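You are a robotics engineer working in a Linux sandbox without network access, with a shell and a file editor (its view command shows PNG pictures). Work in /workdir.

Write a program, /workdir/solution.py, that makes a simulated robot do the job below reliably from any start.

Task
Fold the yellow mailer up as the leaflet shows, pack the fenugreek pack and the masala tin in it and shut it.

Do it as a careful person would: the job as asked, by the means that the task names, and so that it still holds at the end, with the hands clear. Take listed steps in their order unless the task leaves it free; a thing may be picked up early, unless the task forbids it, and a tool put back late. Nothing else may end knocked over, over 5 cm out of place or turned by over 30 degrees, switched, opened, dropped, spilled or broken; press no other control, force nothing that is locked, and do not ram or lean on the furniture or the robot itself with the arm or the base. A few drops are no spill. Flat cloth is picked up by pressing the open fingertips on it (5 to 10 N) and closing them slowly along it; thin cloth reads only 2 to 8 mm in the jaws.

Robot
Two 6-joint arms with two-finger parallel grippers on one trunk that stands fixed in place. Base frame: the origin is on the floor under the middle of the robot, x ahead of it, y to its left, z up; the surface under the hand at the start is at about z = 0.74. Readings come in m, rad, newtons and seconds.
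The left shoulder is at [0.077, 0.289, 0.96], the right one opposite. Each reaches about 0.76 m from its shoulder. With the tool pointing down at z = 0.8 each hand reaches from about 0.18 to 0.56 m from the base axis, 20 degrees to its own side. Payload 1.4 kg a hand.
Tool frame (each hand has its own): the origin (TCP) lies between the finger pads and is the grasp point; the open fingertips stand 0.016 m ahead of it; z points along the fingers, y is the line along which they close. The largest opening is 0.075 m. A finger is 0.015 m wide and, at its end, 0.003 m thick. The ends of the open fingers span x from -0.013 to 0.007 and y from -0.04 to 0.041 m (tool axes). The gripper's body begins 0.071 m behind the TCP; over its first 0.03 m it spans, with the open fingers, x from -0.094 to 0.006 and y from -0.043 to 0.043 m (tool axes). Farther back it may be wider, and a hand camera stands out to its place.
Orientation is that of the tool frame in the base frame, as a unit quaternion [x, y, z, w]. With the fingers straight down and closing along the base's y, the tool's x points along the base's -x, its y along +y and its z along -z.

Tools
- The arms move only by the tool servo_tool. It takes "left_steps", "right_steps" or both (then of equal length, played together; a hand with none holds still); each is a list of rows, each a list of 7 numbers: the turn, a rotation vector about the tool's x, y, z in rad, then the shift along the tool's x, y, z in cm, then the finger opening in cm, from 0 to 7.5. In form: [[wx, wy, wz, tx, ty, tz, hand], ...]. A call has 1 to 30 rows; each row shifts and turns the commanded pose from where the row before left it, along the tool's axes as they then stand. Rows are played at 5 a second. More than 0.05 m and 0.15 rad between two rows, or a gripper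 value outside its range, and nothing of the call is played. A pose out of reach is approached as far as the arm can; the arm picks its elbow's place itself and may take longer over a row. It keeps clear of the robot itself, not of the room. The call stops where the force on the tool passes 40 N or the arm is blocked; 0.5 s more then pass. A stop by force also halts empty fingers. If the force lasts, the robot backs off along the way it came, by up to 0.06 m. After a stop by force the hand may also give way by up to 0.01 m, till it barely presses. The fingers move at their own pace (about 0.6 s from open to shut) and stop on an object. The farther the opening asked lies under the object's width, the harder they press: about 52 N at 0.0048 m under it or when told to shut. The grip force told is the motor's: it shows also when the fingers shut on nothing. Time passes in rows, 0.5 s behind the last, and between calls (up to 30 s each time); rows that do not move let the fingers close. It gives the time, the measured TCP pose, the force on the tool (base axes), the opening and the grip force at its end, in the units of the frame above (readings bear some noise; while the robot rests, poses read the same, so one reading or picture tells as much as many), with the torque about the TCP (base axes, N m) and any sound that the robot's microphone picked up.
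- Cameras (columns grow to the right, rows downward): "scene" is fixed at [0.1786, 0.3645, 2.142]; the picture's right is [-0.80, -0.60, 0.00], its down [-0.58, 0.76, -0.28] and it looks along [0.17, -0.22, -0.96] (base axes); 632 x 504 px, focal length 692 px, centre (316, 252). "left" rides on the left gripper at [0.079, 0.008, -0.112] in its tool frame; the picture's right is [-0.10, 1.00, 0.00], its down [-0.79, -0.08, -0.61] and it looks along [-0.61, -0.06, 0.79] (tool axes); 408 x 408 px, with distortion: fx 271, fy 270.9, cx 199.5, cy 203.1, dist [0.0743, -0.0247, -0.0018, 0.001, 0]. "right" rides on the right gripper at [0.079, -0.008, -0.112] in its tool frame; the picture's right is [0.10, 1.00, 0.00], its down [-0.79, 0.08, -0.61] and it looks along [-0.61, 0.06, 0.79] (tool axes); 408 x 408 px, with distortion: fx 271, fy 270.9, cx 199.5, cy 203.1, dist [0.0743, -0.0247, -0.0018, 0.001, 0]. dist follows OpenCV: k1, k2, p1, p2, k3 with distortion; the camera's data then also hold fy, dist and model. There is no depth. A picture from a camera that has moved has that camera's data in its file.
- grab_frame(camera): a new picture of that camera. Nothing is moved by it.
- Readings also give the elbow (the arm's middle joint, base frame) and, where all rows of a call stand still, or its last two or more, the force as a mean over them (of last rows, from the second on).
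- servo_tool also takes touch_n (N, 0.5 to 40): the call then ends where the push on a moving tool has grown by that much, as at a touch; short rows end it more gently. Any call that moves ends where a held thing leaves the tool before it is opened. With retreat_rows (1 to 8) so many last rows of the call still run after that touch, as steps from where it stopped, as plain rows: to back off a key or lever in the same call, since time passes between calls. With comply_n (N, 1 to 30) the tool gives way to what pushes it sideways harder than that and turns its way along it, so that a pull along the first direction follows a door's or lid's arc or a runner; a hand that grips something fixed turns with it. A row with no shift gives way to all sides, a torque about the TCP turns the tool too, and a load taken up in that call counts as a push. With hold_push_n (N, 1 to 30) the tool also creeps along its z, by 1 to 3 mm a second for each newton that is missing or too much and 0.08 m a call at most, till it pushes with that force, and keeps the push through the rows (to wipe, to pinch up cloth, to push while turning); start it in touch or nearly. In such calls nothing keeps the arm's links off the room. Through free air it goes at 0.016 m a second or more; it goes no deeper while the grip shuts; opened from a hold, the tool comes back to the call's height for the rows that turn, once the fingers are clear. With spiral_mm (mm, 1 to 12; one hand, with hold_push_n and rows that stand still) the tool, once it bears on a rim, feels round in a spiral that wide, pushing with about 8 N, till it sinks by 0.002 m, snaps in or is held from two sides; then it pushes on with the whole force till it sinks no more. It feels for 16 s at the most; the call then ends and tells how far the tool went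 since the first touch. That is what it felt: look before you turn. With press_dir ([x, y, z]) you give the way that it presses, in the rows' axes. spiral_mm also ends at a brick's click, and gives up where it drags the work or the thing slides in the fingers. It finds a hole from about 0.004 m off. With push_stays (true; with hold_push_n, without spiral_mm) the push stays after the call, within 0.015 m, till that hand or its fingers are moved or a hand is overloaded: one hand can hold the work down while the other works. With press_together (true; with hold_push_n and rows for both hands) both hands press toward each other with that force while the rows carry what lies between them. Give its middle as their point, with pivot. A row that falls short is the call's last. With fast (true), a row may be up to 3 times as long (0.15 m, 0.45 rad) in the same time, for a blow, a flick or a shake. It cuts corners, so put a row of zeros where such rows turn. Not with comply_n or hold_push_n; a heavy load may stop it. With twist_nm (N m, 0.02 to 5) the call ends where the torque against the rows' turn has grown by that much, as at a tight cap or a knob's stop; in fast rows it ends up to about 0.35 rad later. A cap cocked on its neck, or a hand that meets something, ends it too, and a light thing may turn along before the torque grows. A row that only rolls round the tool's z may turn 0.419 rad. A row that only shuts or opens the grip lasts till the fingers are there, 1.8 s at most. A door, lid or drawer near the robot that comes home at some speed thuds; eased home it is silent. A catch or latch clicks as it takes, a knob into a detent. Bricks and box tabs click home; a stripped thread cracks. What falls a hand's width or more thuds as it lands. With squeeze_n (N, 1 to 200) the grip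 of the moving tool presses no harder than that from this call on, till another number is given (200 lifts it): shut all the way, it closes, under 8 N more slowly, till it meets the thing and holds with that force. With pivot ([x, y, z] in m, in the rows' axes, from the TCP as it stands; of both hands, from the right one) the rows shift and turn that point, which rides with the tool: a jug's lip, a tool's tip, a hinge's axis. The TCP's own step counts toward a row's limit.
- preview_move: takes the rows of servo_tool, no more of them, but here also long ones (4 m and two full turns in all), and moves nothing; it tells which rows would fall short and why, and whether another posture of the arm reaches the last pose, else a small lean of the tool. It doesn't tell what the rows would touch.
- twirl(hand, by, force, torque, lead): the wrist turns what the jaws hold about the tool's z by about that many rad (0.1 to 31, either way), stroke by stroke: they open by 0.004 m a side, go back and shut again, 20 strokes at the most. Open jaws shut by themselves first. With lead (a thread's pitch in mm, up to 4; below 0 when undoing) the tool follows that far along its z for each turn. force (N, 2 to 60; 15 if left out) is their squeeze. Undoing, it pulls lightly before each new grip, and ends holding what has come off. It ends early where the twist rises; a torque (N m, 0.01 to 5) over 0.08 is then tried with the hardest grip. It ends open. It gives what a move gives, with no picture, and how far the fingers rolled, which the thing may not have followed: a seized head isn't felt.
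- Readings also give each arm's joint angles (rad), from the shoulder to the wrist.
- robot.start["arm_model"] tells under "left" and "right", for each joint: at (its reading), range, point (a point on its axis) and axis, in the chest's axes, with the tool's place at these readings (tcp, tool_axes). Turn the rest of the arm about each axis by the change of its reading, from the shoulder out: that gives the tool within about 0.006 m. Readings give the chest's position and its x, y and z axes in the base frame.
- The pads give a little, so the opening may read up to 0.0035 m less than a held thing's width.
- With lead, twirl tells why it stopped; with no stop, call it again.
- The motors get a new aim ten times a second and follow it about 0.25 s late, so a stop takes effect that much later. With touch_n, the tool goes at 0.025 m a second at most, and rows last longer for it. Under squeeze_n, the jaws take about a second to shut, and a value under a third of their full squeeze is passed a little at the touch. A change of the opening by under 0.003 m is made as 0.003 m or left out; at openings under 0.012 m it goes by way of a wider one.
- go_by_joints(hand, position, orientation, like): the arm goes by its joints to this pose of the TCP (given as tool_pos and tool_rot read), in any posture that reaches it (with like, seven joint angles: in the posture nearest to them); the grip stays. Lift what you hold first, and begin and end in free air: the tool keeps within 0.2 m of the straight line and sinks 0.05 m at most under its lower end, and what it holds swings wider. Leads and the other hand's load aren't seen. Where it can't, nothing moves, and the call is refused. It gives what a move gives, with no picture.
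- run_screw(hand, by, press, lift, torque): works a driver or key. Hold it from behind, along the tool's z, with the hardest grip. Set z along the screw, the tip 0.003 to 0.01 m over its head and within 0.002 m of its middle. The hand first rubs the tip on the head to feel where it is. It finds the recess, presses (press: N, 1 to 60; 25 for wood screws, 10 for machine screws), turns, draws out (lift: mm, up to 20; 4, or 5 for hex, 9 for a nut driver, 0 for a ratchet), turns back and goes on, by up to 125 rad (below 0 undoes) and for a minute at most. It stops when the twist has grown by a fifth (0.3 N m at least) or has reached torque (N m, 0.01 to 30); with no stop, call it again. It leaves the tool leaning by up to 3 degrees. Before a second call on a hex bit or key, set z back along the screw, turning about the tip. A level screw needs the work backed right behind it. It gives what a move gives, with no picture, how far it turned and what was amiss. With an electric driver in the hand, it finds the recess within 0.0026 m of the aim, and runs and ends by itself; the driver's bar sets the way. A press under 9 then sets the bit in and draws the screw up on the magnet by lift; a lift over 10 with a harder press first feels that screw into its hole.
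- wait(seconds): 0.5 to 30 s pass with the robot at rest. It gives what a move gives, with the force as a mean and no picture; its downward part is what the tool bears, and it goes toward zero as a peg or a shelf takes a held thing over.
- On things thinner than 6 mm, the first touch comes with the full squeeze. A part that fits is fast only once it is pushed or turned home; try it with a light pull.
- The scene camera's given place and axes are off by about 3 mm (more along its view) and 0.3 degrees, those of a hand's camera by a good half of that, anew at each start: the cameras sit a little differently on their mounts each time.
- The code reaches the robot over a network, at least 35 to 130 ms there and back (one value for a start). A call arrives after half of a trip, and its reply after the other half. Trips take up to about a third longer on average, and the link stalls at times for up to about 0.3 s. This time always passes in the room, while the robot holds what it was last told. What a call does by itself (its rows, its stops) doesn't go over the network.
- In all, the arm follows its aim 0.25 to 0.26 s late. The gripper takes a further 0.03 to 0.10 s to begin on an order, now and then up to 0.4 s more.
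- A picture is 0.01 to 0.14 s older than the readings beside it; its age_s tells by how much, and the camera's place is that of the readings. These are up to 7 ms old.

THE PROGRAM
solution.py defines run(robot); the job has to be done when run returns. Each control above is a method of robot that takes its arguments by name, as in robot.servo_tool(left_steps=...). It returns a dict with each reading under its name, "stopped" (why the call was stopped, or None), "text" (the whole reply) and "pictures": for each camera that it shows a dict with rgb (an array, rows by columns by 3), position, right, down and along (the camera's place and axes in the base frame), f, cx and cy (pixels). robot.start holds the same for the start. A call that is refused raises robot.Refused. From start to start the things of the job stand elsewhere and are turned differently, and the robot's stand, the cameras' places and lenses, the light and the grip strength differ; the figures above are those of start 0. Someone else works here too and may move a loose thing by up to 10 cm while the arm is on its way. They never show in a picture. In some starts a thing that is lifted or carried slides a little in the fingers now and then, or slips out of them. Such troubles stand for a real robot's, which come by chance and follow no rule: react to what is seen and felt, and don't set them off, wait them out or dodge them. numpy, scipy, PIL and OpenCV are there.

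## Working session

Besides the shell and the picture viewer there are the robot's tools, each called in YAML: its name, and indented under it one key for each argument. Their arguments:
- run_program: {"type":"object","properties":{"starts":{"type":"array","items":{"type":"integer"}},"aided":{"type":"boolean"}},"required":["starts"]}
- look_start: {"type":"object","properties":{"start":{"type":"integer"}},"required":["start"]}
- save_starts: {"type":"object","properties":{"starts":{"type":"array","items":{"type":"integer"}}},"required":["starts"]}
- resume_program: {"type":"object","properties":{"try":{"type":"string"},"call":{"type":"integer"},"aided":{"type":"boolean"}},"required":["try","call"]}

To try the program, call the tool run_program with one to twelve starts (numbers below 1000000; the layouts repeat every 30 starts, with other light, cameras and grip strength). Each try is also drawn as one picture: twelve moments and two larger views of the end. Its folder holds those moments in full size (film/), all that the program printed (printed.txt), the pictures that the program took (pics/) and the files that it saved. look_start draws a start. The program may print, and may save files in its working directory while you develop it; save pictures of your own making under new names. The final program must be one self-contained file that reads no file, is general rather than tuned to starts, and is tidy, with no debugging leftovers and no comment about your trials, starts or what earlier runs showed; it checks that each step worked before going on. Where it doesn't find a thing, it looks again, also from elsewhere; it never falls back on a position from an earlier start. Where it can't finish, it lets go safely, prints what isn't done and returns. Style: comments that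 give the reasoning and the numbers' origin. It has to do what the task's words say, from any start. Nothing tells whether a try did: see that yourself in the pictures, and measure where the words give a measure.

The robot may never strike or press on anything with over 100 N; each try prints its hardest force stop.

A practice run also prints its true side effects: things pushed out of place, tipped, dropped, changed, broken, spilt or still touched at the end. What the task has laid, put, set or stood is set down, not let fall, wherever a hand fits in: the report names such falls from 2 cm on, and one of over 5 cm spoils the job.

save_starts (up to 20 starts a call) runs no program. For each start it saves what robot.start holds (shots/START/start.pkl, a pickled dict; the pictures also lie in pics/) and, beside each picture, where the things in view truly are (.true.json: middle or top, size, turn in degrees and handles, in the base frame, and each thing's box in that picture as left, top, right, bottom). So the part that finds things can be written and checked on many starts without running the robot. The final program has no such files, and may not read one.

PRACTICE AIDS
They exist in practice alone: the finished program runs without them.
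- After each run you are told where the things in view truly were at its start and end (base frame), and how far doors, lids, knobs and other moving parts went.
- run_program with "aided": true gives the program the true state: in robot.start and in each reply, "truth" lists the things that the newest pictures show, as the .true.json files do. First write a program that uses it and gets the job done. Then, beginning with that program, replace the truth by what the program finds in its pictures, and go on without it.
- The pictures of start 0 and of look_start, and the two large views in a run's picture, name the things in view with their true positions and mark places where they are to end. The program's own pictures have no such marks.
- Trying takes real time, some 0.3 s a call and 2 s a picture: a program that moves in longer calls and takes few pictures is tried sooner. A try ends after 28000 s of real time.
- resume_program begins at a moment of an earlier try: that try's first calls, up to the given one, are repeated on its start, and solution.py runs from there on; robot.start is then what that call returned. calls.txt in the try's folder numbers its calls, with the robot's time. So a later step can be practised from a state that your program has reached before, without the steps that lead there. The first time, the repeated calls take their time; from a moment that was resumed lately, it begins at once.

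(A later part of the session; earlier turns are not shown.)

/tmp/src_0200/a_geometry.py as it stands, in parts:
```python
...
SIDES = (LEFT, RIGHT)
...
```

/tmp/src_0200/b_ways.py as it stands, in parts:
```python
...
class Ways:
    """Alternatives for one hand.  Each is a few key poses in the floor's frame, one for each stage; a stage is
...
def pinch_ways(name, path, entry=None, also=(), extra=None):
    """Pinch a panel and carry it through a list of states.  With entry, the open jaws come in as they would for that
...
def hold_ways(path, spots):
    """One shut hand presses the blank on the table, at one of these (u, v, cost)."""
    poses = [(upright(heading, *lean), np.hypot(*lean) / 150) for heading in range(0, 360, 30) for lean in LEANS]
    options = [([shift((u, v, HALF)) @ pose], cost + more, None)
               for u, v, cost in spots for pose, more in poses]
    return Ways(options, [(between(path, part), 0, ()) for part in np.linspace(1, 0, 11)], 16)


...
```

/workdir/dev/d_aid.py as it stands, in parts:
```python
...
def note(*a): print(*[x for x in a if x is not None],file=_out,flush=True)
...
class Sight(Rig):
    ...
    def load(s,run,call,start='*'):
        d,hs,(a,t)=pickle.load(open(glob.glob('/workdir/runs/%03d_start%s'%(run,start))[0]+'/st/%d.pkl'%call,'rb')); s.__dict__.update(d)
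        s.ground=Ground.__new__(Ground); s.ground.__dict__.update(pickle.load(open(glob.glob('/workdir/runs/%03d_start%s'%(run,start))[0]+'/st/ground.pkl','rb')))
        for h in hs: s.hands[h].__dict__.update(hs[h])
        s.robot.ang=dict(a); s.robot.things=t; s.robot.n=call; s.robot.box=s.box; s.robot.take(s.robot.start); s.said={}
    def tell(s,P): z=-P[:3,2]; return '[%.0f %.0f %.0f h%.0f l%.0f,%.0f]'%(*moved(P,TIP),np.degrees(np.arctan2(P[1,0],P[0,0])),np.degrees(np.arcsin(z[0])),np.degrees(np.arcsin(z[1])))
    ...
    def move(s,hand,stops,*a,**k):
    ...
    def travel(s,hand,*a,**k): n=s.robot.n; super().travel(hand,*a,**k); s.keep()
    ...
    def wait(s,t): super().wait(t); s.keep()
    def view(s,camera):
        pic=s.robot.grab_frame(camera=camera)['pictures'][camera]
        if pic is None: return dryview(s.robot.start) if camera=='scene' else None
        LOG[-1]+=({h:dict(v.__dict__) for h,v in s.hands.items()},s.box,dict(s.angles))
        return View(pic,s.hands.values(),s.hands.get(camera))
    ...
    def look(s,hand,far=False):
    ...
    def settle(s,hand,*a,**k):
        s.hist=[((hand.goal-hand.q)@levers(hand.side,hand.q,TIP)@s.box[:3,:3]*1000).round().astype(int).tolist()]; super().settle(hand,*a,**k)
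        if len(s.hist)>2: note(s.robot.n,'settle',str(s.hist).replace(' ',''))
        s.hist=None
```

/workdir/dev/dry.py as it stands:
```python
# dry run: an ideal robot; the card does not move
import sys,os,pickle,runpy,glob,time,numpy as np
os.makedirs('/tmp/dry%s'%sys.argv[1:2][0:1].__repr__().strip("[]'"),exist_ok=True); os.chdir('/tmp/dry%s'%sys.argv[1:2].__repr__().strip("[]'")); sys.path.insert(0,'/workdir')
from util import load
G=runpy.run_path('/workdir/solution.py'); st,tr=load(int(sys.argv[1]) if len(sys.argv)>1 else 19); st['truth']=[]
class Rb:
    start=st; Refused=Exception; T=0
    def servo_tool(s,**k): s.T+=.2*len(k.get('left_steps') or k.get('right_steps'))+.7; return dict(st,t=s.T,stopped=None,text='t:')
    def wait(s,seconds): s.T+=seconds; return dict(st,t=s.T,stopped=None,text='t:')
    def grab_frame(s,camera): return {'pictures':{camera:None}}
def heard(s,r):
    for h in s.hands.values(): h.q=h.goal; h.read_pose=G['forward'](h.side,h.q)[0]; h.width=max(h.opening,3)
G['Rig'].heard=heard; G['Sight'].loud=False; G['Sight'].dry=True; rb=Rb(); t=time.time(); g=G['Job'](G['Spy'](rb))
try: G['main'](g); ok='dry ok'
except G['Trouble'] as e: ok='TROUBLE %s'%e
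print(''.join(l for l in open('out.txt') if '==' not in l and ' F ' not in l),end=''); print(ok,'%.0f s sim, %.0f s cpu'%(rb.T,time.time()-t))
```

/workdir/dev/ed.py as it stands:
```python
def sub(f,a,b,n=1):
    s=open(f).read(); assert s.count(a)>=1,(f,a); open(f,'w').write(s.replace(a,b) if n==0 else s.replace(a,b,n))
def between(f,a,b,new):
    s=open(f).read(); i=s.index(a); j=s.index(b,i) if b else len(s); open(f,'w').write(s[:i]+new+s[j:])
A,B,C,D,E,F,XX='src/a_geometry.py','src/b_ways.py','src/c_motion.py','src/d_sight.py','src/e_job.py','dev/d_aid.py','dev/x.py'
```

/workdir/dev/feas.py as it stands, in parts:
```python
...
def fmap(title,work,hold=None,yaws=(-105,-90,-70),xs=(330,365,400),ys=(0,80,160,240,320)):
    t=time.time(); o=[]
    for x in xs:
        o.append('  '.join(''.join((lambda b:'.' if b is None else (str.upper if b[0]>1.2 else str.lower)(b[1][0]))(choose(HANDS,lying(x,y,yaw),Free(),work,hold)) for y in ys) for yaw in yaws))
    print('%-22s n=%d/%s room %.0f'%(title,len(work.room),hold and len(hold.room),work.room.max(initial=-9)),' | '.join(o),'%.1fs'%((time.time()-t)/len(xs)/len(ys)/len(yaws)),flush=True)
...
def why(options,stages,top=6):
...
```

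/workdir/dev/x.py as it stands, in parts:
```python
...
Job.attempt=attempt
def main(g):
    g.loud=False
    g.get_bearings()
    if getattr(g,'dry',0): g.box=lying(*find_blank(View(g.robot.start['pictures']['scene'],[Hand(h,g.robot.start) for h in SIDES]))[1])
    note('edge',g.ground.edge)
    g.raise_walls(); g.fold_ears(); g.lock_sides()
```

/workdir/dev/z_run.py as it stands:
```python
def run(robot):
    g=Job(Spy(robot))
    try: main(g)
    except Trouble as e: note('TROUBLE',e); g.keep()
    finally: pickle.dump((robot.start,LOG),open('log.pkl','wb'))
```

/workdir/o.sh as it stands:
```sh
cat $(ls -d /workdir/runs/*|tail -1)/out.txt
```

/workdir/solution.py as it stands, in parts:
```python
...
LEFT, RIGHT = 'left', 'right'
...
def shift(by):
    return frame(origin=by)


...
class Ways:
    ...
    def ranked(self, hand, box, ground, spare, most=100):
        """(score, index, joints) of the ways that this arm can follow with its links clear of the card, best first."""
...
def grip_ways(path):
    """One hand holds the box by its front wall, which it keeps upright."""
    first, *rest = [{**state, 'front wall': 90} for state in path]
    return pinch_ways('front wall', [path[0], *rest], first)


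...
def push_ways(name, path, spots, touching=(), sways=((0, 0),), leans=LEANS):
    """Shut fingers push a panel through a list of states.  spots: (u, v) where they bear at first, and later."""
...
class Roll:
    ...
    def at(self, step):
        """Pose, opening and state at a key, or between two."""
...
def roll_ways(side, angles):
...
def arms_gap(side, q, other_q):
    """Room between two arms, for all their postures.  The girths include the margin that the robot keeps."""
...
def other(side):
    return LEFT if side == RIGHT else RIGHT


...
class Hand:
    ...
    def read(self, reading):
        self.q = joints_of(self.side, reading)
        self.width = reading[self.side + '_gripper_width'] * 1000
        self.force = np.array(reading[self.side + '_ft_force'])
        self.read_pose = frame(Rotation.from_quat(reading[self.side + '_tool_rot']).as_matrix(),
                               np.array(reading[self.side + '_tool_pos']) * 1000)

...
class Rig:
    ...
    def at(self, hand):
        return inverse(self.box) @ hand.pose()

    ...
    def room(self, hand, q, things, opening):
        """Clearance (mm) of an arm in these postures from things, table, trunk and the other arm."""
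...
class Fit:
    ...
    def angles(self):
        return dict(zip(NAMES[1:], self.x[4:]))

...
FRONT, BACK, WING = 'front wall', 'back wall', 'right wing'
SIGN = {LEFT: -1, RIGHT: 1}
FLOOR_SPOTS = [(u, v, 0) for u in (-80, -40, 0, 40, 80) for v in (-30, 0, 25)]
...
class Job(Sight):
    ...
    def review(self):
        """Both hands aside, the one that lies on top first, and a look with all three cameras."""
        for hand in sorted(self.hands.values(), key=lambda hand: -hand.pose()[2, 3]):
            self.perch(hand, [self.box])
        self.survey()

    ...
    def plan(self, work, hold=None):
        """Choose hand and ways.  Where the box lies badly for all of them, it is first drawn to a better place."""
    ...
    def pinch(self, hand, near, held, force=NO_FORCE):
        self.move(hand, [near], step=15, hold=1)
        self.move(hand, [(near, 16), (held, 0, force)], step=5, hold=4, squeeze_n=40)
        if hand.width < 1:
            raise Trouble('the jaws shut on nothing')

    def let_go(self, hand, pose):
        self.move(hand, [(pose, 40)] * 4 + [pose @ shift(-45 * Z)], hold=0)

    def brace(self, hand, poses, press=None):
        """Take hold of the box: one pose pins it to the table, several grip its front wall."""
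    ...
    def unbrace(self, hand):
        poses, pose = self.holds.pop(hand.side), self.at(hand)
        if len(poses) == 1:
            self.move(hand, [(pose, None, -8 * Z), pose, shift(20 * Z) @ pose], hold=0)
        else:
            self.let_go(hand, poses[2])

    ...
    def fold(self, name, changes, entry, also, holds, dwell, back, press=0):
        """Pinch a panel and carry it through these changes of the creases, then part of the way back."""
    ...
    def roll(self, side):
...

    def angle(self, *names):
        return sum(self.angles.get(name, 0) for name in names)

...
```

```bash
cd /workdir; cp dev/x.py dev/x_main.py; tail -n 75 runs/068_start21/out.txt | cut -c1-130 | grep -v settle | grep -v '^tilt'; ls runs/068_start19/st | sort -n | tr '\n' ' ' | cut -c 1200-1500; sed -n '365,384p' runs/068_start19/calls.txt | cut -c1-150
```

```text
311 == t=732 [404. 205. -83.] B(-11 15 11)
-- right front ear not in 1
plan 1.51 right room 12 [-40 -30 2 h-90 l-0,-10] [143 -81 19 h36 l44,-10]
318 r 86 -36 28 F 4 -2 1 w0 FW=72 RFE=136
320 r 146 -34 61 F -2 2 -0 w0 FW=69 RFE=80
326 == t=771 [404. 205. -83.] 
-- right back ear not in 0
plan -0.48 right room 6 [-80 -30 2 h-62 l15,-10] [147 101 24 h-108 l40,-25]
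333 r 71 53 47 F 4 -4 1 w0 BW=64 RBE=138
335 r 141 11 75 F -3 2 -1 w0 RBE=82
341 == t=815 [404. 206. -82.] 
-- back wall leans 0
drag [404. 206. -82.] [ 400.  200. -115.]
347 l 32 -68 48 F -1 -2 1 w3 B(2 6 -0) tilt1 FW=74 BW=66
353 == t=845 [ 407.  199. -115.] B(-2 7 0)
plan 1.62 right room 14 [-158 -25 1 h-30 l-0,-10] [78 120 94 h-65 l45,30]
356 l -156 -39 -3 F -1 2 12 w0 LWT=1
360 r 80 50 101 F -4 5 -2 w0 B(1 -4 -1) BW=92 L=10
362 r 110 136 107 F -1 1 -3 w0 B(1 -5 -1) BW=86
368 == t=870 [ 402.  199. -116.] B(1 -5 -1)
-- right wall not locked 0
drag [ 402.  199. -116.] [400. 200. -85.]
375 l 73 -34 47 F -2 -3 1 w3 B(-1 9 31) tilt1 BW=84
380 == t=895 [411. 196. -85.] B(5 11 -0)
plan 0.93 right room 9 [-86 -76 77 h180 l-30,-0] [222 -24 15 h-109 l42,-25]
384 l -69 -62 50 F 3 -3 8 w2 B(-1 2 -0) FW=89 BW=82 L=8
392 r 91 -21 34 F 3 -3 1 w29 RFE=83 ROW=7 RIW=62
393 r 97 -22 24 F 4 -3 0 w10 RFE=88
394 r 99 -22 24 F 4 -2 1 w2 RFE=89
395 r 95 -51 86 F -3 2 -0 w22 RFE=80
396 l -88 -50 94 F 2 0 -2 w40 FW=77
401 == t=932 [414. 198. -85.] 
-- right wall not locked 1
plan 1.11 right room 8 [-86 -73 77 h180 l-30,-0] [195 0 54 h-117 l37,-35]
405 l -69 -64 49 F 1 -2 9 w2 B(-2 -1 1) FW=90 BW=81
412 r 85 6 42 F 4 -3 2 w30 RFE=78
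413 r 92 5 29 F 4 -3 2 w9 RFE=74
415 r 96 -38 77 F -4 4 0 w20 RFE=51 ROW=3 RBE=78
416 l -89 -51 93 F 0 -1 -1 w40 B(1 4 -2) FW=80 RFE=65 ROW=5
421 == t=970 [417. 199. -86.] B(1 4 -2)
-- back wall leans 1
drag [417. 199. -86.] [ 400.  200. -105.]
427 l 19 -94 48 F 2 1 0 w3 B(0 -10 -18) FW=78 BW=78
433 == t=998 [ 407.  198. -104.] B(0 7 1)
plan 1.57 right room 11 [-158 -25 1 h-30 l-0,-10] [78 89 82 h-73 l50,20]
440 r 82 51 76 F -4 7 -1 w0 B(2 -8 -3) BW=92
442 r 115 98 94 F -4 5 -2 w0 B(2 -8 -3) BW=86
448 == t=1023 [ 399.  198. -107.] B(2 -8 -3)
-- left wall not locked 0
plan 1.28 left room 8 [86 -73 77 h0 l30,-0] [-222 0 14 h-63 l-37,-35]
452 r 71 -69 39 F 2 -2 11 w3 B(-1 -9 0) FW=90 BW=83
460 l -88 1 42 F -1 -0 2 w30 LOW=2 LWT=-1 LIW=55 LBE=80
461 l -98 1 30 F -1 2 -1 w10 LFE=74
463 l -103 -30 94 F -1 2 0 w20 LFE=68 LBE=74
464 r 85 -62 82 F -4 1 0 w40 B(2 -1 1) FW=79
469 == t=1064 [ 389.  199. -106.] B(2 -1 1)
-- left wall not locked 1
plan 1.28 left room 8 [86 -72 78 h0 l30,-0] [-205 0 43 h-63 l-37,-35]
473 r 69 -68 41 F 1 -1 13 w3 B(-1 -5 0) FW=90 BW=81
481 l -90 1 42 F -2 -0 2 w30 LOW=4
484 l -104 -31 93 F -0 3 -0 w20 LFE=65
485 r 84 -62 84 F -4 -1 -1 w40 B(7 -2 0) FW=78
490 == t=1098 [ 380.  195. -106.] B(7 -2 0)
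-- back wall leans 2
plan 0.30 right room 12 [-158 -25 1 h-58 l-0,-25] [78 88 107 h-76 l42,20]
493 l -156 -39 -2 F -1 3 11 w0 LOW=-0
497 r 81 34 96 F -3 4 -1 w0 B(4 -16 -6) ROW=3 BW=92 L=10
499 r 109 98 125 F -0 0 -2 w0 B(4 -16 -6) BW=86 L=9
500 l -159 -29 29 F 1 -1 -3 w0 B(4 -16 -6) LOW=2
505 == t=1124 [ 363.  194. -111.] B(4 -16 -6)
TROUBLE right wall not locked
.pkl 206.pkl 207.pkl 208.pkl 209.pkl 211.pkl 212.pkl 213.pkl 214.pkl 215.pkl 216.pkl 217.pkl 218.pkl 219.pkl 220.pkl 222.pkl 223.pkl 224.pkl 225.pkl 226.pkl 227.pkl 228.pkl 229.pkl 230.pkl 231.pkl 232.pkl 233.pkl 234.pkl 235.pkl 237.pkl 238.pkl 239.pkl 240.pkl 241.pkl 242.pkl 243.pkl 244.pkl 245.pkl 
365 891.4 s grab_frame
366 891.5 s grab_frame
367 891.6 s grab_frame
368 899.0 s servo_tool
369 899.8 s servo_tool
370 899.8 s grab_frame
371 901.3 s servo_tool
372 904.5 s servo_tool
373 907.7 s servo_tool
374 907.8 s grab_frame
375 908.9 s servo_tool
376 909.9 s servo_tool
377 910.9 s servo_tool
378 917.5 s servo_tool
379 919.6 s servo_tool
380 921.6 s servo_tool
381 924.2 s servo_tool
382 926.5 s servo_tool
383 928.4 s servo_tool
384 932.2 s servo_tool
```

View /workdir/runs/068_start19/film.png

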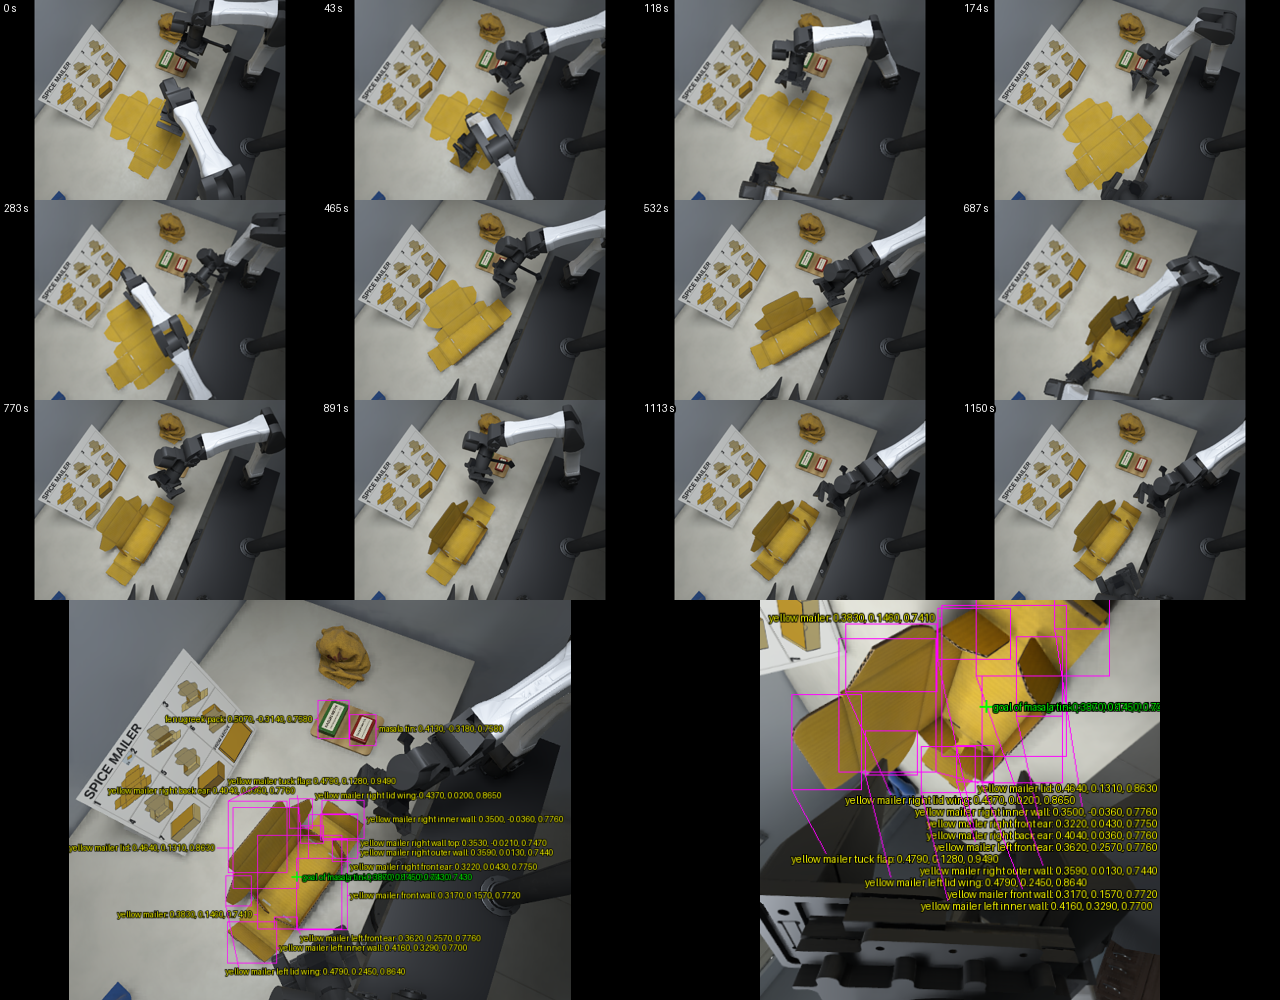

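```bash
cd /workdir; python3 - <<'E'
exec(open('dev/ed.py').read())
sub(E,"    def angle(self, *names):",'''    def lift_side(self, side):
        outer, top, inner = (side + part for part in (' outer wall', ' wall top', ' inner wall'))
        ears = {f'{side} {end} ear': 92 for end in ('front', 'back')}
        self.fold(inner, [{outer: 46, inner: 45, **ears}, {outer: 94, inner: 30, **ears}], {inner: 60 - self.angle(top)}, (top, outer),
                  FLOOR_SPOTS, 10, 0.6)

    def angle(self, *names):''')
open(XX,'w').write('''def main(g):
    g.load(68,352,19); g.loud=True; g.fine=3
    g.lift_side(RIGHT); g.loud=False; g.fine=0; g.lift_side(LEFT)
    g.loud=True; g.fine=3; g.snap='w'
    g.roll(RIGHT)
''')
E
cat src/a_*.py src/b_*.py src/c_*.py src/d_*.py dev/d_aid.py src/e_*.py dev/z_run.py dev/x.py > solution.py; sed -i 's/s.robot.ang=dict(a); s.robot.things=t;/s.robot.ang=dict(a); s.robot.things=t;/' dev/d_aid.py; timeout 200 python3 dev/dry.py 19 | tail
```

```text
TROUBLE no way to get at it 0 s sim, 2 s cpu
```

```bash
cd /workdir; cat dev/feas.py; cat dev/maps.py
```

```text
import sys,time
exec(open('/workdir/src/a_geometry.py').read()+open('/workdir/src/b_ways.py').read()+open('/workdir/src/c_motion.py').read())
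import pickle; HANDS={h:Hand(h,pickle.load(open('/workdir/shots/0/start.pkl','rb'))) for h in SIDES}
np.set_printoptions(precision=1,suppress=True,linewidth=170)
class Free:
    edge=0
    def above(s,p): return p[...,2]*0+99
def fmap(title,work,hold=None,yaws=(-105,-90,-70),xs=(330,365,400),ys=(0,80,160,240,320)):
    t=time.time(); o=[]
    for x in xs:
        o.append('  '.join(''.join((lambda b:'.' if b is None else (str.upper if b[0]>1.2 else str.lower)(b[1][0]))(choose(HANDS,lying(x,y,yaw),Free(),work,hold)) for y in ys) for yaw in yaws))
    print('%-22s n=%d/%s room %.0f'%(title,len(work.room),hold and len(hold.room),work.room.max(initial=-9)),' | '.join(o),'%.1fs'%((time.time()-t)/len(xs)/len(ys)/len(yaws)),flush=True)
FLOOR=[(u,v,0) for u in(-80,-40,0,40,80) for v in(-30,25)]
WALLS=[(u,v,.5) for u in(-135,135) for v in(-25,20)]
if __name__=='__main__':
    print('blocks: x 330|365|400; groups: yaw -105 -90 -70; chars: y 0..320')
    A={}; FW='front wall'; BW='back wall'
    fmap('FW bite',bite_ways(FW,A,(-60,-35,35,60),63,(FW,)))
    fmap('FW twist',pinch_ways(FW,[{FW:39},{FW:135}],{FW:70}))
    A={FW:79}; T=(BW,'left back ear','right back ear')
    for a in(0,14,25): fmap('BW bite %d'%a,bite_ways(BW,{**A,BW:a},(-111,111),59.5,T))
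    fmap('rod 1',rod_ways({**A,BW:20},100),hold_ways([{**A,BW:a} for a in(20,70,100)],FLOOR))
    fmap('rod 2',rod_ways({**A,BW:40},140),hold_ways([{**A,BW:a} for a in(40,90,115,140)],FLOOR+WALLS))
    A[BW]=79
    for n in('left front ear','right front ear','left back ear','right back ear'):
        t=time.time(); P=[dict(A),{**A,n:135}]; w=pinch_ways(n,P); h=hold_ways([between(P,p) for p in(0,.5,1)],FLOOR); print('%.1f'%(time.time()-t),end=' '); fmap(n,w,h); A[n]=78
def why(options,stages,top=6):
    rows=[]
    for poses,c,d in options:
        r=[];o=[]
        for P,(ang,op,tch) in zip(poses,stages):
            pts=cloud(ang); k=pts[:,2]>2; loc=moved(inverse(P),pts[k]); pn=DOT_PANEL[k]; fr=~np.isin(pn,[INDEX[n] for n in tch])
            b=body_gap(loc)-4.5; f=np.where(fr,finger_gap(loc,op)-1.5,99); t=moved(P,CORNERS)[:,2].min()-6
            m=min(b.min(),f.min(),t); r.append(m); sh=lambda n:''.join(w[0] for w in n.split())
            o.append('%.0f'%m+('' if m>8 else 'T' if m==t else 'b:'+sh(NAMES[pn[b.argmin()]]) if m==b.min() else 'f:'+sh(NAMES[pn[f.argmin()]])))
        rows.append((min(r),o,d))
    for m,o,d in sorted(rows,key=lambda r:-r[0])[:top]:
        print('  ',*o,*( (moved(d,TIP)[:2].round(),'dir %.0f'%np.degrees(np.arctan2(d[1,2],d[0,2])),'cam %.0f'%np.degrees(np.arctan2(d[1,0],d[0,0]))) if isinstance(d,np.ndarray) else (d,)))
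def spy():
    f=Ways.__init__
    def init(self,*a): self.raw=a[:2]; f(self,*a)
    Ways.__init__=init
spy()
import sys,re
src=open('/workdir/dev/dry.py').read()
exec(src[:src.index("try: G['main']")])
J=G['Job']; OPS=[]; _n=G['note']; cur=['']
class Free:
    edge=0
    def above(s,p): return p[...,2]*0+99
def plan(s,work,hold=None,_p=J.plan):
    OPS.append((open('out.txt').read().split('-- ')[-1].split('\n')[0],work,hold,dict(s.angles))); return _p(s,work,hold)
J.plan=plan
try: G['main'](g)
except G['Trouble'] as e: print(e)
H={h:G['Hand'](h,st) for h in G['SIDES']}; M={}
xs,ys,yaws=(300,340,380,420),(0,80,160,240,320),(-130,-115,-100,-85,-70,-55)
print('blocks x',xs,'groups yaw',yaws,'chars y',ys)
pat=sys.argv[2] if len(sys.argv)>2 else ''
extra=[('drag %d'%f,G['pinch_ways']('front wall',[{'front wall':f},{'front wall':max(f,72)}],{'front wall':max(f,72)}),None,0) for f in(36,79)]
for name,work,hold,_ in OPS+extra:
    if not re.search(pat,name): continue
    thr=work.merit.max()+(hold.merit.max()-1.3 if hold else 0)+.5
    f=lambda b:'.' if b is None else (str.upper if b[0]>thr else str.lower)(b[1][0])
    print('%-16s'%''.join(w[:4] for w in name.split()),' | '.join(' '.join(''.join(f(G['choose'](H,G['lying'](x,y,yaw),Free(),work,hold)) for y in ys) for yaw in yaws) for x in xs),flush=True)
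```

```bash
cd /workdir; cat > dev/f1.py <<'E'
exec(open('/workdir/dev/feas.py').read().split("if __name__")[0]); exec('def why'+open('/workdir/dev/feas.py').read().split('def why')[1])
FW,BW='front wall','back wall'
FLOOR_SPOTS = [(u, v, 0) for u in (-80, -40, 0, 40, 80) for v in (-30, 0, 25)]
A={FW:70,BW:79,'left front ear':77,'left back ear':77,'right front ear':81,'right back ear':82,'right inner wall':26,'left inner wall':32}
for side in SIDES:
  outer, top, inner = (side + part for part in (' outer wall', ' wall top', ' inner wall'))
  for mid,end in((45,30),(30,10),(25,-5)):
    ears = {f'{side} {e} ear': 92 for e in ('front', 'back')}
    path=[A]+[{**A,**c} for c in [{outer: 46, inner: mid, **ears}, {outer: 94, inner: end, **ears}]]
    try:
        w=pinch_ways(inner,path,{**A,inner:60},(top,outer)); h=hold_ways(path,FLOOR_SPOTS)
        fmap(f'{side} {end}',w,h,yaws=(-120,-105,-90,-75),xs=(340,380,420)); fmap('  alone',w,None,yaws=(-120,-105,-90,-75),xs=(340,380,420))
    except Trouble as e: print(e)
E
python3 dev/f1.py
```

```text
left 30                n=33/200 room 13 .....  .....  .....  ..... | .....  .....  .....  ..... | .l...  .....  .....  ..... 0.1s
  alone                n=33/None room 13 LLLLL  LLLLL  LLLLL  ....L | LLLLl  LLLLL  LLLLL  ...LL | LLLLl  LLLLL  LLLLL  LLLLL 0.0s
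left 10                n=36/246 room 13 lllll  lllll  lllll  ...ll | llll.  Llll.  llll.  llll. | llll.  LLll.  llll.  llll. 0.1s
  alone                n=36/None room 13 LLLLL  LLLLL  LLLLL  ...lL | LLLLl  LLLLL  LLLLL  LllLL | LLLLl  LLLLL  LLLLL  LLLLL 0.0s
left -5                n=43/281 room 13 LLlll  LLlll  LLLll  ...ll | LLll.  LLll.  LLLl.  llll. | LLll.  LLll.  LLll.  LLll. 0.1s
  alone                n=43/None room 13 LLLLL  LLLLL  LLLLL  ...LL | LLLLl  LLLLL  LLLLL  LLLLL | LLLLl  LLLLL  LLLLL  LLLLL 0.0s
right 30               n=33/211 room 11 .....  .....  .....  ..... | .....  .....  .....  ..... | .....  .....  .....  ..... 0.0s
  alone                n=33/None room 11 .....  .....  RR.LL  RRRLL | .....  .....  RRLLL  RRRLL | .....  rlLLL  RRLLL  RRRLL 0.0s
right 10               n=36/257 room 11 .....  .....  rrr..  rrrr. | .....  r....  rrr..  Rrrr. | .....  rrr..  rrr..  Rrrr. 0.0s
  alone                n=36/None room 11 .....  .....  RRRLL  RRRLL | .....  R..ll  RRRLL  RRRLL | .....  RRLLL  RRLLL  RRRLL 0.0s
right -5               n=43/292 room 11 .....  .....  rrRR.  RRRRR | ..r..  rrrr.  RRRR.  RRRRR | .rr..  RRRr.  RRRR.  RRRRr 0.1s
  alone                n=43/None room 11 .....  .....  RRRLL  RRRRL | ..r..  RRRRL  RRRLL  RRRLL | .rr..  RRLLL  RRRLL  RRRLL 0.0s
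```

```bash
cd /workdir; sed -i 's/{outer: 46, inner: 45, \*\*ears}, {outer: 94, inner: 30, \*\*ears}/{outer: 46, inner: 25, **ears}, {outer: 94, inner: -5, **ears}/' src/e_job.py; cat src/a_*.py src/b_*.py src/c_*.py src/d_*.py dev/d_aid.py src/e_*.py dev/z_run.py dev/x.py > solution.py;  timeout 200 python3 dev/dry.py 19 | tail
```

```text
plan 1.62 right room 11 [-80 -30 2 h-62 l15,-10] [215 43 16 h-106 l25,-30]
plan 1.19 left room 11 [80 0 2 h-90 l-0,-10] [-210 -42 19 h-82 l-29,-15]
plan 1.63 right room 15 [-86 -82 75 h180 l-30,-0] [222 0 15 h-101 l46,-15]
dry ok 128 s sim, 4 s cpu
```

resume_program:
  try: "068_start19"
  call: 352
  aided: true

```text
start 19: the program ran to its end; ended at 1009 s after 86 calls; force stops 0; side effects: none; picture: runs/069_start19/film.png
truly, at the start (base frame, m): yellow mailer middle [0.354, 0.083, 0.741], turned -92.0 degrees; fenugreek pack middle [0.507, -0.314, 0.758], turned -88.0 degrees; yellow mailer inside top [0.358, 0.083, 0.743], turned -92.0 degrees; masala tin middle [0.413, -0.318, 0.758], turned -88.0 degrees; yellow mailer front wall middle [0.261, 0.086, 0.741], turned to 0.0 degrees (shut 90.0, open 0.0); yellow mailer right front ear middle [0.258, -0.042, 0.741], turned to -0.0 degrees (shut 90.0, open 0.0); yellow mailer right outer wall middle [0.35, -0.052, 0.741], turned to 0.0 degrees (shut 90.0, open 0.0); yellow mailer left front ear middle [0.266, 0.213, 0.741], turned to -0.0 degrees (shut 90.0, open 0.0); yellow mailer right inner wall middle [0.348, -0.121, 0.741], turned to 0.0 degrees (shut 90.0, open 0.0); yellow mailer right wall top middle [0.349, -0.087, 0.741], turned to 0.0 degrees (shut 90.0, open 0.0); yellow mailer left outer wall middle [0.358, 0.218, 0.741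], turned to 0.0 degrees (shut 90.0, open 0.0); yellow mailer back wall middle [0.447, 0.08, 0.741], turned to -0.0 degrees (shut 90.0, open 0.0); bamboo board middle [0.46, -0.316, 0.744], turned -88.0 degrees; yellow mailer right back ear middle [0.442, -0.047, 0.741], turned to 0.0 degrees (shut 90.0, open 0.0); yellow mailer left wall top middle [0.359, 0.253, 0.741], turned to 0.0 degrees (shut 90.0, open 0.0); yellow mailer left back ear middle [0.45, 0.208, 0.741], turned to 0.0 degrees (shut 90.0, open 0.0)
truly, at the end (base frame, m): yellow mailer middle [0.411, 0.162, 0.741], turned -96.0 degrees; fenugreek pack middle [0.507, -0.314, 0.758], turned -88.0 degrees; yellow mailer inside top [0.415, 0.161, 0.743], turned -96.0 degrees; masala tin middle [0.413, -0.318, 0.758], turned -88.0 degrees; yellow mailer right inner wall middle [0.397, 0.03, 0.824], turned to 64.6 degrees (shut 90.0, open 0.0); yellow mailer left inner wall middle [0.429, 0.327, 0.818], turned to 24.8 degrees (shut 90.0, open 0.0); yellow mailer right front ear middle [0.36, 0.063, 0.776], turned to 81.4 degrees (shut 90.0, open 0.0); yellow mailer left front ear middle [0.383, 0.272, 0.776], turned to 76.7 degrees (shut 90.0, open 0.0); yellow mailer right wall top middle [0.395, 0.018, 0.794], turned to 1.4 degrees (shut 90.0, open 0.0); yellow mailer left wall top middle [0.427, 0.313, 0.787], turned to -0.5 degrees (shut 90.0, open 0.0); yellow mailer front wall middle [0.345, 0.169, 0.772], turned to 80.8 degrees (shut 90.0, open 0.0); yellow mailer right outer wall middle [0.398, 0.039, 0.766], turned to 51.4 degrees (shut 90.0, open 0.0); yellow mailer left outer wall middle [0.424, 0.288, 0.763], turned to 43.1 degrees (shut 90.0, open 0.0); yellow mailer right back ear middle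 [0.447, 0.054, 0.78], turned to 81.9 degrees (shut 90.0, open 0.0); yellow mailer right lid wing middle [0.498, 0.037, 0.859], turned to 18.4 degrees (shut 90.0, open 0.0); yellow mailer left lid wing middle [0.525, 0.265, 0.859], turned to 13.6 degrees (shut 90.0, open 0.0)
truly, parts that move: yellow mailer front wall turns from 90 (shut) to 0 (open) degrees: 0 at the start, 0 to 135.7 on the way, 80.8 at the end; yellow mailer right front ear turns from 90 (shut) to 0 (open) degrees: -0 at the start, -1.8 to 137.6 on the way, 81.4 at the end; yellow mailer right outer wall turns from 90 (shut) to 0 (open) degrees: 0 at the start, 0 to 90.4 on the way, 51.4 at the end; yellow mailer left front ear turns from 90 (shut) to 0 (open) degrees: -0 at the start, -1.8 to 130 on the way, 76.7 at the end; yellow mailer right inner wall turns from 90 (shut) to 0 (open) degrees: 0 at the start, 0 to 109.8 on the way, 64.6 at the end; yellow mailer right wall top turns from 90 (shut) to 0 (open) degrees: 0 at the start, -2.3 to 14 on the way, 1.4 at the end; yellow mailer left outer wall turns from 90 (shut) to 0 (open) degrees: 0 at the start, -2.6 to 84.8 on the way, 43.1 at the end; yellow mailer back wall turns from 90 (shut) to 0 (open) degrees: -0 at the start, -0 to 142.1 on the way, 68.6 at the end
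```

```bash
cd /workdir; sh o.sh | cut -c1-140
```

```text
plan 1.62 right room 11 [-80 -30 2 h-62 l15,-10] [215 43 16 h-106 l25,-30]
354 l -79 -32 -0 F -0 0 3 w0 FW=68 RFE=81 LFE=76 RIW=26 BW=64 RBE=82 LBE=77 LIW=32 RLW=18 LLW=14
355 l -77 -34 -3 F 1 0 20 w0 
358 r 215 39 15 F 3 -2 2 w44 
359 r 192 46 41 F 1 1 -2 w2 RIW=50 RWT=8
360 r 184 45 63 F 0 1 -4 w2 ROW=16 RIW=42
361 r 168 44 87 F 3 -2 -2 w2 ROW=37 RIW=31 RWT=4
362 r 142 44 106 F 5 -2 -1 w2 ROW=58 RIW=23 RWT=1
363 r 107 43 116 F 7 -3 1 w2 RFE=86 ROW=82 RIW=12 RWT=-2 RBE=86
365 r 135 43 109 F -2 3 2 w2 RFE=81 ROW=61 RIW=26 RWT=1 RBE=82
366 r 153 44 101 F -3 2 0 w2 ROW=51 RIW=28
367 r 149 41 99 F -3 4 0 w40 ROW=44
368 r 148 19 146 F -2 4 0 w40 
369 l -79 -32 15 F 0 -0 -2 w0 
374 == t=907 [419. 159. -95.] 
plan 1.19 left room 11 [80 0 2 h-90 l-0,-10] [-210 -42 19 h-82 l-29,-15]
381 l -193 -43 32 F -2 2 -0 w2 LWT=6 LIW=53
382 l -107 -43 105 F -1 2 -2 w2 LFE=87 LOW=85 LWT=-3 LBE=87 LIW=11
384 l -146 -44 95 F 2 -4 -2 w2 LFE=77 LOW=61 LBE=77 LIW=20
385 l -156 -47 145 F 1 0 -2 w40 LOW=47 LWT=-0 LIW=25
391 == t=952 [419. 159. -95.] 
plan 1.63 right room 15 [-82 -81 77 h180 l-15,-0] [184 0 69 h-101 l46,-15]
395 l -74 -84 34 F -1 0 2 w44 
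396 l -75 -68 34 F 1 -3 8 w3 B(1 -8 -1) FW=90 RFE=87 LFE=87 LOW=43 BW=66
400 settle [[0,7,3],[-3,3,2],[0,1,-1]]
401 r 166 -3 75 F 2 -2 2 w52 ROW=55
403 r 140 -3 73 F 3 -2 1 w61 RFE=89 ROW=72 RIW=29
405 r 107 0 76 F 3 -3 1 w58 ROW=88 RIW=32 RWT=3 RBE=89
407 r 85 1 72 F 4 -3 2 w55 ROW=90 RIW=49 RWT=10 RBE=91
409 r 81 2 70 F 5 -4 2 w52 RIW=59 RWT=13
411 r 80 3 64 F 5 -3 2 w49 RIW=72
413 r 82 3 56 F 5 -3 4 w41 RIW=92
415 r 85 3 55 F 6 -3 6 w33 RIW=104 RWT=7
417 r 85 4 55 F 8 -3 7 w32 RIW=106
419 r 85 4 56 F 9 -4 8 w31 
421 r 85 4 58 F 10 -4 10 w31 
423 r 86 4 57 F 9 -4 10 w31 
425 r 86 4 57 F 6 -2 11 w30 RIW=110 RWT=5 BW=68
426 r 83 6 52 F 3 -0 7 w50 RIW=106 RWT=8
428 r 95 -17 88 F 1 1 -1 w50 ROW=71 RIW=87 RWT=5 RBE=82
430 l -74 -66 40 F 0 2 -1 w40 FW=81 RFE=85 ROW=70 LFE=77
432 l -85 -56 86 F 1 0 -2 w40 
438 == t=1009 [411. 162. -96.] B(-3 -0 0) RFE=81 ROW=51 RIW=65 RWT=1
```

```bash
cd /workdir; python3 - <<'E'
exec(open('dev/ed.py').read())
open(XX,'w').write('''def roll(self, side):
    up={**self.angles, FRONT: 90, BACK: 86}
    work = roll_ways(side, up)
    hold = grip_ways([self.angles] + [stage[0] for stage in work.stages[2:]])
    hand, i, j = self.plan(work, hold)
    holder, roll = self.hands[other(hand.side)], work.details[i]
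    self.brace(holder, hold.poses[j])
    ear=side+' back ear'
    if self.angle(BACK)<86:
        self.angles[FRONT]=90
        path=[dict(self.angles),{**self.angles,BACK:94,ear:88}]
        w=pinch_ways(ear,path,None,(side+' outer wall',side+' front ear'))
        rk=[r for r in w.ranked(hand,self.box,self.ground,.08) if min(arms_gap(hand.side,q,holder.q) for q in r[2])>13]
        k=rk[0][1]; note('ear',len(rk),w.room[k],self.tell(w.poses[k,1]))
        self.travel(hand,self.box@w.poses[k,0],44); self.look(hand)
        self.pinch(hand,*w.poses[k,1:3]); self.move(hand,[(p,0) for p in w.poses[k,3:]],step=10); self.wait(3)
        self.let_go(hand,w.poses[k,-1])
    self.travel(hand, self.box @ work.poses[i, 0], roll.at(0)[1])
    self.look(hand)
    self.settle(hand)
    last = len(roll.keys) - 1
    self.fine=3
    self.move(hand, [roll.at(step)[:2] for step in np.arange(0, last - 1, 0.2)], step=12, hold=0, squeeze_n=200)
    self.fine=2
    self.move(hand, [roll.at(step)[:2] for step in np.linspace(last - 1, last, 7)], hold=0, squeeze_n=30)
    end = roll.at(last)[0]
    self.fine=0
    self.move(hand, [(end, 0)], hold=8, squeeze_n=15); self.view(hand.side)
    self.move(hand, [(end, 0,-10*Z)], hold=5); self.view(hand.side)
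    self.move(hand, [(end, 0,-10*Z)], hold=5,squeeze_n=45); self.view(hand.side)
    self.move(hand, [(end, hand.width + 20)] * 4 + [end @ shift(-70 * Z)], hold=0, squeeze_n=200)
    self.unbrace(holder)
    self.review()
def main(g):
    g.load(68,352,19); g.loud=False
    g.lift_side(RIGHT)
    g.loud=True; g.snap='w'
    roll(g,RIGHT)
''')
E
cat src/a_*.py src/b_*.py src/c_*.py src/d_*.py dev/d_aid.py src/e_*.py dev/z_run.py dev/x.py > solution.py;  timeout 200 python3 dev/dry.py 19 | tail
```

```text
plan 1.62 right room 11 [-80 -30 2 h-62 l15,-10] [215 43 16 h-106 l25,-30]
plan 1.05 right room 8 [-86 -82 75 h180 l-30,-0] [222 0 14 h-117 l37,-35]
TROUBLE the card leaves no room for the hand 56 s sim, 3 s cpu
```

```bash
cd /workdir; cat > dev/f1.py <<'E'
exec(open('/workdir/dev/feas.py').read().split("if __name__")[0]); exec('def why'+open('/workdir/dev/feas.py').read().split('def why')[1])
FW,BW='front wall','back wall'
A={FW:90,BW:66,'left front ear':77,'left back ear':77,'right front ear':81,'right back ear':82,'right inner wall':26,'left inner wall':32,'right outer wall':45,'right wing':18}
ear='right back ear'
O=[]
f=Ways.__init__
def init(self,*a):
    O[:]=a[:2]; f(self,*a)
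Ways.__init__=init
try: pinch_ways(ear,[A,{**A,BW:94,ear:88}],None,('right outer wall','right front ear'))
except Trouble: pass
print(len(O[0])); why(*O,top=12)
E
python3 dev/f1.py
```

```text
46
   17 7b:riw 7b:riw 8b:riw 7b:riw 6b:riw 0T [120. 105.] dir -150 cam -60
   17 -1b:rw -1b:rw -0b:rw 0b:rw 1b:rw 2b:rfe [141.  84.] dir -135 cam -45
   20 -4b:rw -4b:rw -3b:rw -3b:rw -2b:rw -1b:rw [135.  94.] dir -135 cam -45
   20 0b:riw 0b:riw 1b:riw 3b:riw -4f:fw -5b:fw [140.  90.] dir -120 cam 150
   15 0b:f 0b:f 0b:f 0b:f -0b:f -5b:fw [128.  97.] dir -120 cam 150
   15 5b:riw 5b:riw 7b:riw 6b:riw 4b:riw -7T [132.  98.] dir -150 cam -60
   -6b:rw -8b:rw -8b:rw -8b:rw -8b:rw -8b:rw -8b:rw [128.  98.] dir -90 cam 180
   6b:f -8b:f -8b:f -9b:f -9b:f -9b:f -9b:f [116. 100.] dir -120 cam 150
   20 -10b:rw -10b:rw -10b:rw -9b:rw -8b:rw -7b:rw [123. 100.] dir -135 cam -45
   -11b:f -5b:l -5b:l -5b:l -5b:l -5b:l -5b:l [122.  98.] dir -105 cam 165
   0b:f -11b:rw -11b:rw -11b:rw -11b:rw -11b:rw -11b:rw [139.  94.] dir -90 cam 180
   -15b:f -12b:f -12b:f -11b:f -11b:f -11b:f -11b:f [133.  94.] dir -105 cam 165
```

```bash
cd /workdir; python3 - <<'E'
exec(open('dev/ed.py').read())
between(XX,"    ear=side+' back ear'","    self.travel(hand, self.box @ work.poses[i, 0], roll.at(0)[1])",'''    if self.angle(BACK)<86:
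        self.angles[FRONT]=90
        path=[dict(self.angles),{**self.angles,BACK:101}]
        w=push_ways('flap',path,[((u,275),) for u in (-60,-30,0,30,60)],('lid',))
        rk=[r for r in w.ranked(hand,self.box,self.ground,.08) if min(arms_gap(hand.side,q,holder.q) for q in r[2])>20]
        k=rk[0][1]; note('nudge',len(rk),rk[0][0],w.room[k],self.tell(w.poses[k,1]))
        self.travel(hand,self.box@w.poses[k,0],0); self.look(hand)
        self.move(hand,w.poses[k,1:],step=10); self.wait(5)
        self.move(hand,list(w.poses[k,4:][::-1])+[w.poses[k,4]@shift(-45*Z)],step=8); self.angles[BACK]=86
''')
E
cat src/a_*.py src/b_*.py src/c_*.py src/d_*.py dev/d_aid.py src/e_*.py dev/z_run.py dev/x.py > solution.py;  timeout 200 python3 dev/dry.py 19 | tail
```

```text
plan 1.62 right room 11 [-80 -30 2 h-62 l15,-10] [215 43 16 h-106 l25,-30]
plan 1.05 right room 8 [-86 -82 75 h180 l-30,-0] [222 0 14 h-117 l37,-35]
nudge 3 -0.9528487095781535 6.782334327697754 [60 193 173 h-128 l40,-25]
dry ok 113 s sim, 3 s cpu
```

```bash
cd /workdir; python3 - <<'E'
exec(open('dev/ed.py').read())
between(XX,"        w=push_ways('flap'","        self.travel(hand,self.box@w.poses[k,0],0)",'''        c=[]
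        for w in (push_ways('flap',path,[((u,275),) for u in (-60,-30,0,30,60)],('lid',)),push_ways('lid',path,[((SIGN[side]*78,v),) for v in (145,170,200,225)],(BACK,side+' wing','flap'),[(0,0)],[(SIGN[side]*a,b) for a in (45,55,65,75) for b in (-10,0,10,20,30)])):
            rk=[r for r in w.ranked(hand,self.box,self.ground,.08) if min(arms_gap(hand.side,q,holder.q) for q in r[2])>20]
            k=rk[0][1]; note('nudge',len(rk),rk[0][0],w.room[k],self.tell(w.poses[k,1])); c.append((rk[0][0],k,w))
        _,k,w=max(c,key=lambda t:t[0])
''')
E
cat src/a_*.py src/b_*.py src/c_*.py src/d_*.py dev/d_aid.py src/e_*.py dev/z_run.py dev/x.py > solution.py;  timeout 200 python3 dev/dry.py 19 | tail
```

```text
plan 1.62 right room 11 [-80 -30 2 h-62 l15,-10] [215 43 16 h-106 l25,-30]
plan 1.05 right room 8 [-86 -82 75 h180 l-30,-0] [222 0 14 h-117 l37,-35]
nudge 3 -0.9528487095781535 6.782334327697754 [60 193 173 h-128 l40,-25]
nudge 57 1.384524350375658 9.47252082824707 [78 151 138 h-104 l65,-0]
dry ok 111 s sim, 4 s cpu
```

resume_program:
  try: "068_start19"
  call: 352
  aided: true

```text
start 19: the program ran to its end; ended at 984 s after 69 calls; force stops 0; side effects: none; picture: runs/070_start19/film.png
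truly, at the start (base frame, m): yellow mailer middle [0.354, 0.083, 0.741], turned -92.0 degrees; fenugreek pack middle [0.507, -0.314, 0.758], turned -88.0 degrees; yellow mailer inside top [0.358, 0.083, 0.743], turned -92.0 degrees; masala tin middle [0.413, -0.318, 0.758], turned -88.0 degrees; yellow mailer front wall middle [0.261, 0.086, 0.741], turned to 0.0 degrees (shut 90.0, open 0.0); yellow mailer right front ear middle [0.258, -0.042, 0.741], turned to -0.0 degrees (shut 90.0, open 0.0); yellow mailer right outer wall middle [0.35, -0.052, 0.741], turned to 0.0 degrees (shut 90.0, open 0.0); yellow mailer left front ear middle [0.266, 0.213, 0.741], turned to -0.0 degrees (shut 90.0, open 0.0); yellow mailer right inner wall middle [0.348, -0.121, 0.741], turned to 0.0 degrees (shut 90.0, open 0.0); yellow mailer right wall top middle [0.349, -0.087, 0.741], turned to 0.0 degrees (shut 90.0, open 0.0); yellow mailer left outer wall middle [0.358, 0.218, 0.741], turned to 0.0 degrees (shut 90.0, open 0.0); yellow mailer back wall middle [0.447, 0.08, 0.741], turned to -0.0 degrees (shut 90.0, open 0.0); bamboo board middle [0.46, -0.316, 0.744], turned -88.0 degrees; yellow mailer right back ear middle [0.442, -0.047, 0.741], turned to 0.0 degrees (shut 90.0, open 0.0); yellow mailer left wall top middle [0.359, 0.253, 0.741], turned to 0.0 degrees (shut 90.0, open 0.0); yellow mailer left back ear middle [0.45, 0.208, 0.741], turned to 0.0 degrees (shut 90.0, open 0.0)
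truly, at the end (base frame, m): yellow mailer middle [0.412, 0.16, 0.741], turned -96.0 degrees; fenugreek pack middle [0.507, -0.314, 0.758], turned -88.0 degrees; yellow mailer inside top [0.416, 0.16, 0.743], turned -96.0 degrees; masala tin middle [0.413, -0.318, 0.758], turned -88.0 degrees; yellow mailer left front ear middle [0.383, 0.27, 0.776], turned to 76.4 degrees (shut 90.0, open 0.0); yellow mailer left inner wall middle [0.432, 0.359, 0.759], turned to 32.2 degrees (shut 90.0, open 0.0); yellow mailer left wall top middle [0.429, 0.33, 0.742], turned to 0.8 degrees (shut 90.0, open 0.0); yellow mailer left lid wing middle [0.496, 0.268, 0.865], turned to 13.6 degrees (shut 90.0, open 0.0); yellow mailer left outer wall middle [0.425, 0.295, 0.742], turned to 0.1 degrees (shut 90.0, open 0.0); yellow mailer right inner wall middle [0.401, 0.047, 0.81], turned to 73.6 degrees (shut 90.0, open 0.0); yellow mailer right front ear middle [0.363, 0.061, 0.776], turned to 81.4 degrees (shut 90.0, open 0.0); yellow mailer left back ear middle [0.462, 0.262, 0.775], turned to 76.9 degrees (shut 90.0, open 0.0); yellow mailer front wall middle [0.346, 0.167, 0.772], turned to 80.8 degrees (shut 90.0, open 0.0); yellow mailer right wall top middle [0.398, 0.019, 0.795], turned to 31.2 degrees (shut 90.0, open 0.0); yellow mailer right lid wing middle [0.472, 0.04, 0.865], turned to 18.4 degrees (shut 90.0, open 0.0); yellow mailer right outer wall middle [0.4, 0.038, 0.766], turned to 51.9 degrees (shut 90.0, open 0.0)
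truly, parts that move: yellow mailer front wall turns from 90 (shut) to 0 (open) degrees: 0 at the start, 0 to 92.2 on the way, 80.8 at the end; yellow mailer right front ear turns from 90 (shut) to 0 (open) degrees: -0 at the start, -0 to 91 on the way, 81.4 at the end; yellow mailer right outer wall turns from 90 (shut) to 0 (open) degrees: 0 at the start, 0 to 90.4 on the way, 51.9 at the end; yellow mailer left front ear turns from 90 (shut) to 0 (open) degrees: -0 at the start, -0 to 76.4 on the way, 76.4 at the end; yellow mailer right inner wall turns from 90 (shut) to 0 (open) degrees: 0 at the start, 0 to 132.8 on the way, 73.6 at the end; yellow mailer right wall top turns from 90 (shut) to 0 (open) degrees: 0 at the start, -1.6 to 58.8 on the way, 31.2 at the end; yellow mailer left outer wall turns from 90 (shut) to 0 (open) degrees: 0 at the start, 0 to 0.1 on the way, 0.1 at the end; yellow mailer back wall turns from 90 (shut) to 0 (open) degrees: -0 at the start, -0 to 92.2 on the way, 81.7 at the end
```

```bash
cd /workdir; sh o.sh | cut -c1-140
```

```text
plan 1.62 right room 11 [-80 -30 2 h-62 l15,-10] [215 43 16 h-106 l25,-30]
354 l -79 -33 -0 F 0 -1 2 w0 FW=68 RFE=81 LFE=76 RIW=26 BW=64 RBE=82 LBE=77 LIW=32 RLW=18 LLW=14
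359 r 193 46 42 F 2 1 -1 w2 RIW=51 RWT=7
360 r 109 44 118 F 7 -3 -0 w2 RFE=85 ROW=80 RIW=14 RWT=-2 RBE=84
362 r 153 46 103 F -3 3 1 w2 RFE=81 ROW=51 RIW=28 RWT=1 RBE=82
363 r 148 21 144 F -3 3 0 w40 ROW=44
369 == t=905 [420. 159. -95.] 
plan 1.13 right room 8 [-86 -82 75 h180 l-30,-0] [185 0 69 h-117 l37,-35]
373 l -67 -85 37 F 0 -0 1 w44 
374 l -70 -67 38 F -2 -3 8 w3 B(-1 -7 0) FW=91 RFE=88 BW=66
nudge 3 -0.9528487095781535 6.782334327697754 [60 193 173 h-128 l40,-25]
nudge 46 1.384524350375658 9.47252082824707 [78 151 138 h-104 l65,-0]
377 r 80 44 155 F -1 5 -2 w0 tilt1 BW=92 RBE=88 L=9
379 r 118 109 167 F -2 6 -2 w0 BW=84 RBE=82 L=1
383 r 170 -2 75 F 3 -2 2 w52 ROW=54
385 r 143 -3 72 F 3 -3 2 w62 ROW=71 RIW=30 BW=82 RBE=86
387 r 112 -1 77 F 3 -1 1 w56 RFE=89 ROW=86 RIW=33 RWT=4 RBE=89
389 r 91 0 72 F 5 -3 3 w52 ROW=90 RIW=49 RWT=10
391 r 83 3 70 F 3 -3 3 w52 RIW=59 RWT=14
393 r 83 4 63 F 6 -2 3 w46 RIW=75
395 r 84 6 56 F 5 -3 3 w41 RIW=94
397 r 88 6 49 F 5 -2 5 w32 RIW=116 RWT=11
399 r 89 6 46 F 6 -3 4 w29 RIW=123
401 r 91 7 45 F 6 -3 5 w24 RIW=133
403 r 92 7 43 F 4 -4 7 w20 RIW=131 RWT=21
405 r 94 7 43 F 5 -3 6 w15 RFE=91 RIW=129 RWT=32
407 r 97 7 41 F 5 -4 7 w12 RIW=126 RWT=43
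409 r 97 6 41 F 6 -3 6 w9 RIW=122 RWT=54
411 r 98 4 37 F 2 0 17 w9 RIW=121 RWT=58
413 r 98 4 37 F 3 -0 18 w8 
415 r 98 -42 76 F -3 2 -0 w28 RFE=89 ROW=65 RIW=76 RWT=32 RBE=85
416 l -91 -52 84 F 0 0 -2 w40 FW=81 RFE=83 ROW=62
421 == t=984 [412. 160. -96.] RFE=81 ROW=52 RIW=74 RBE=82
```

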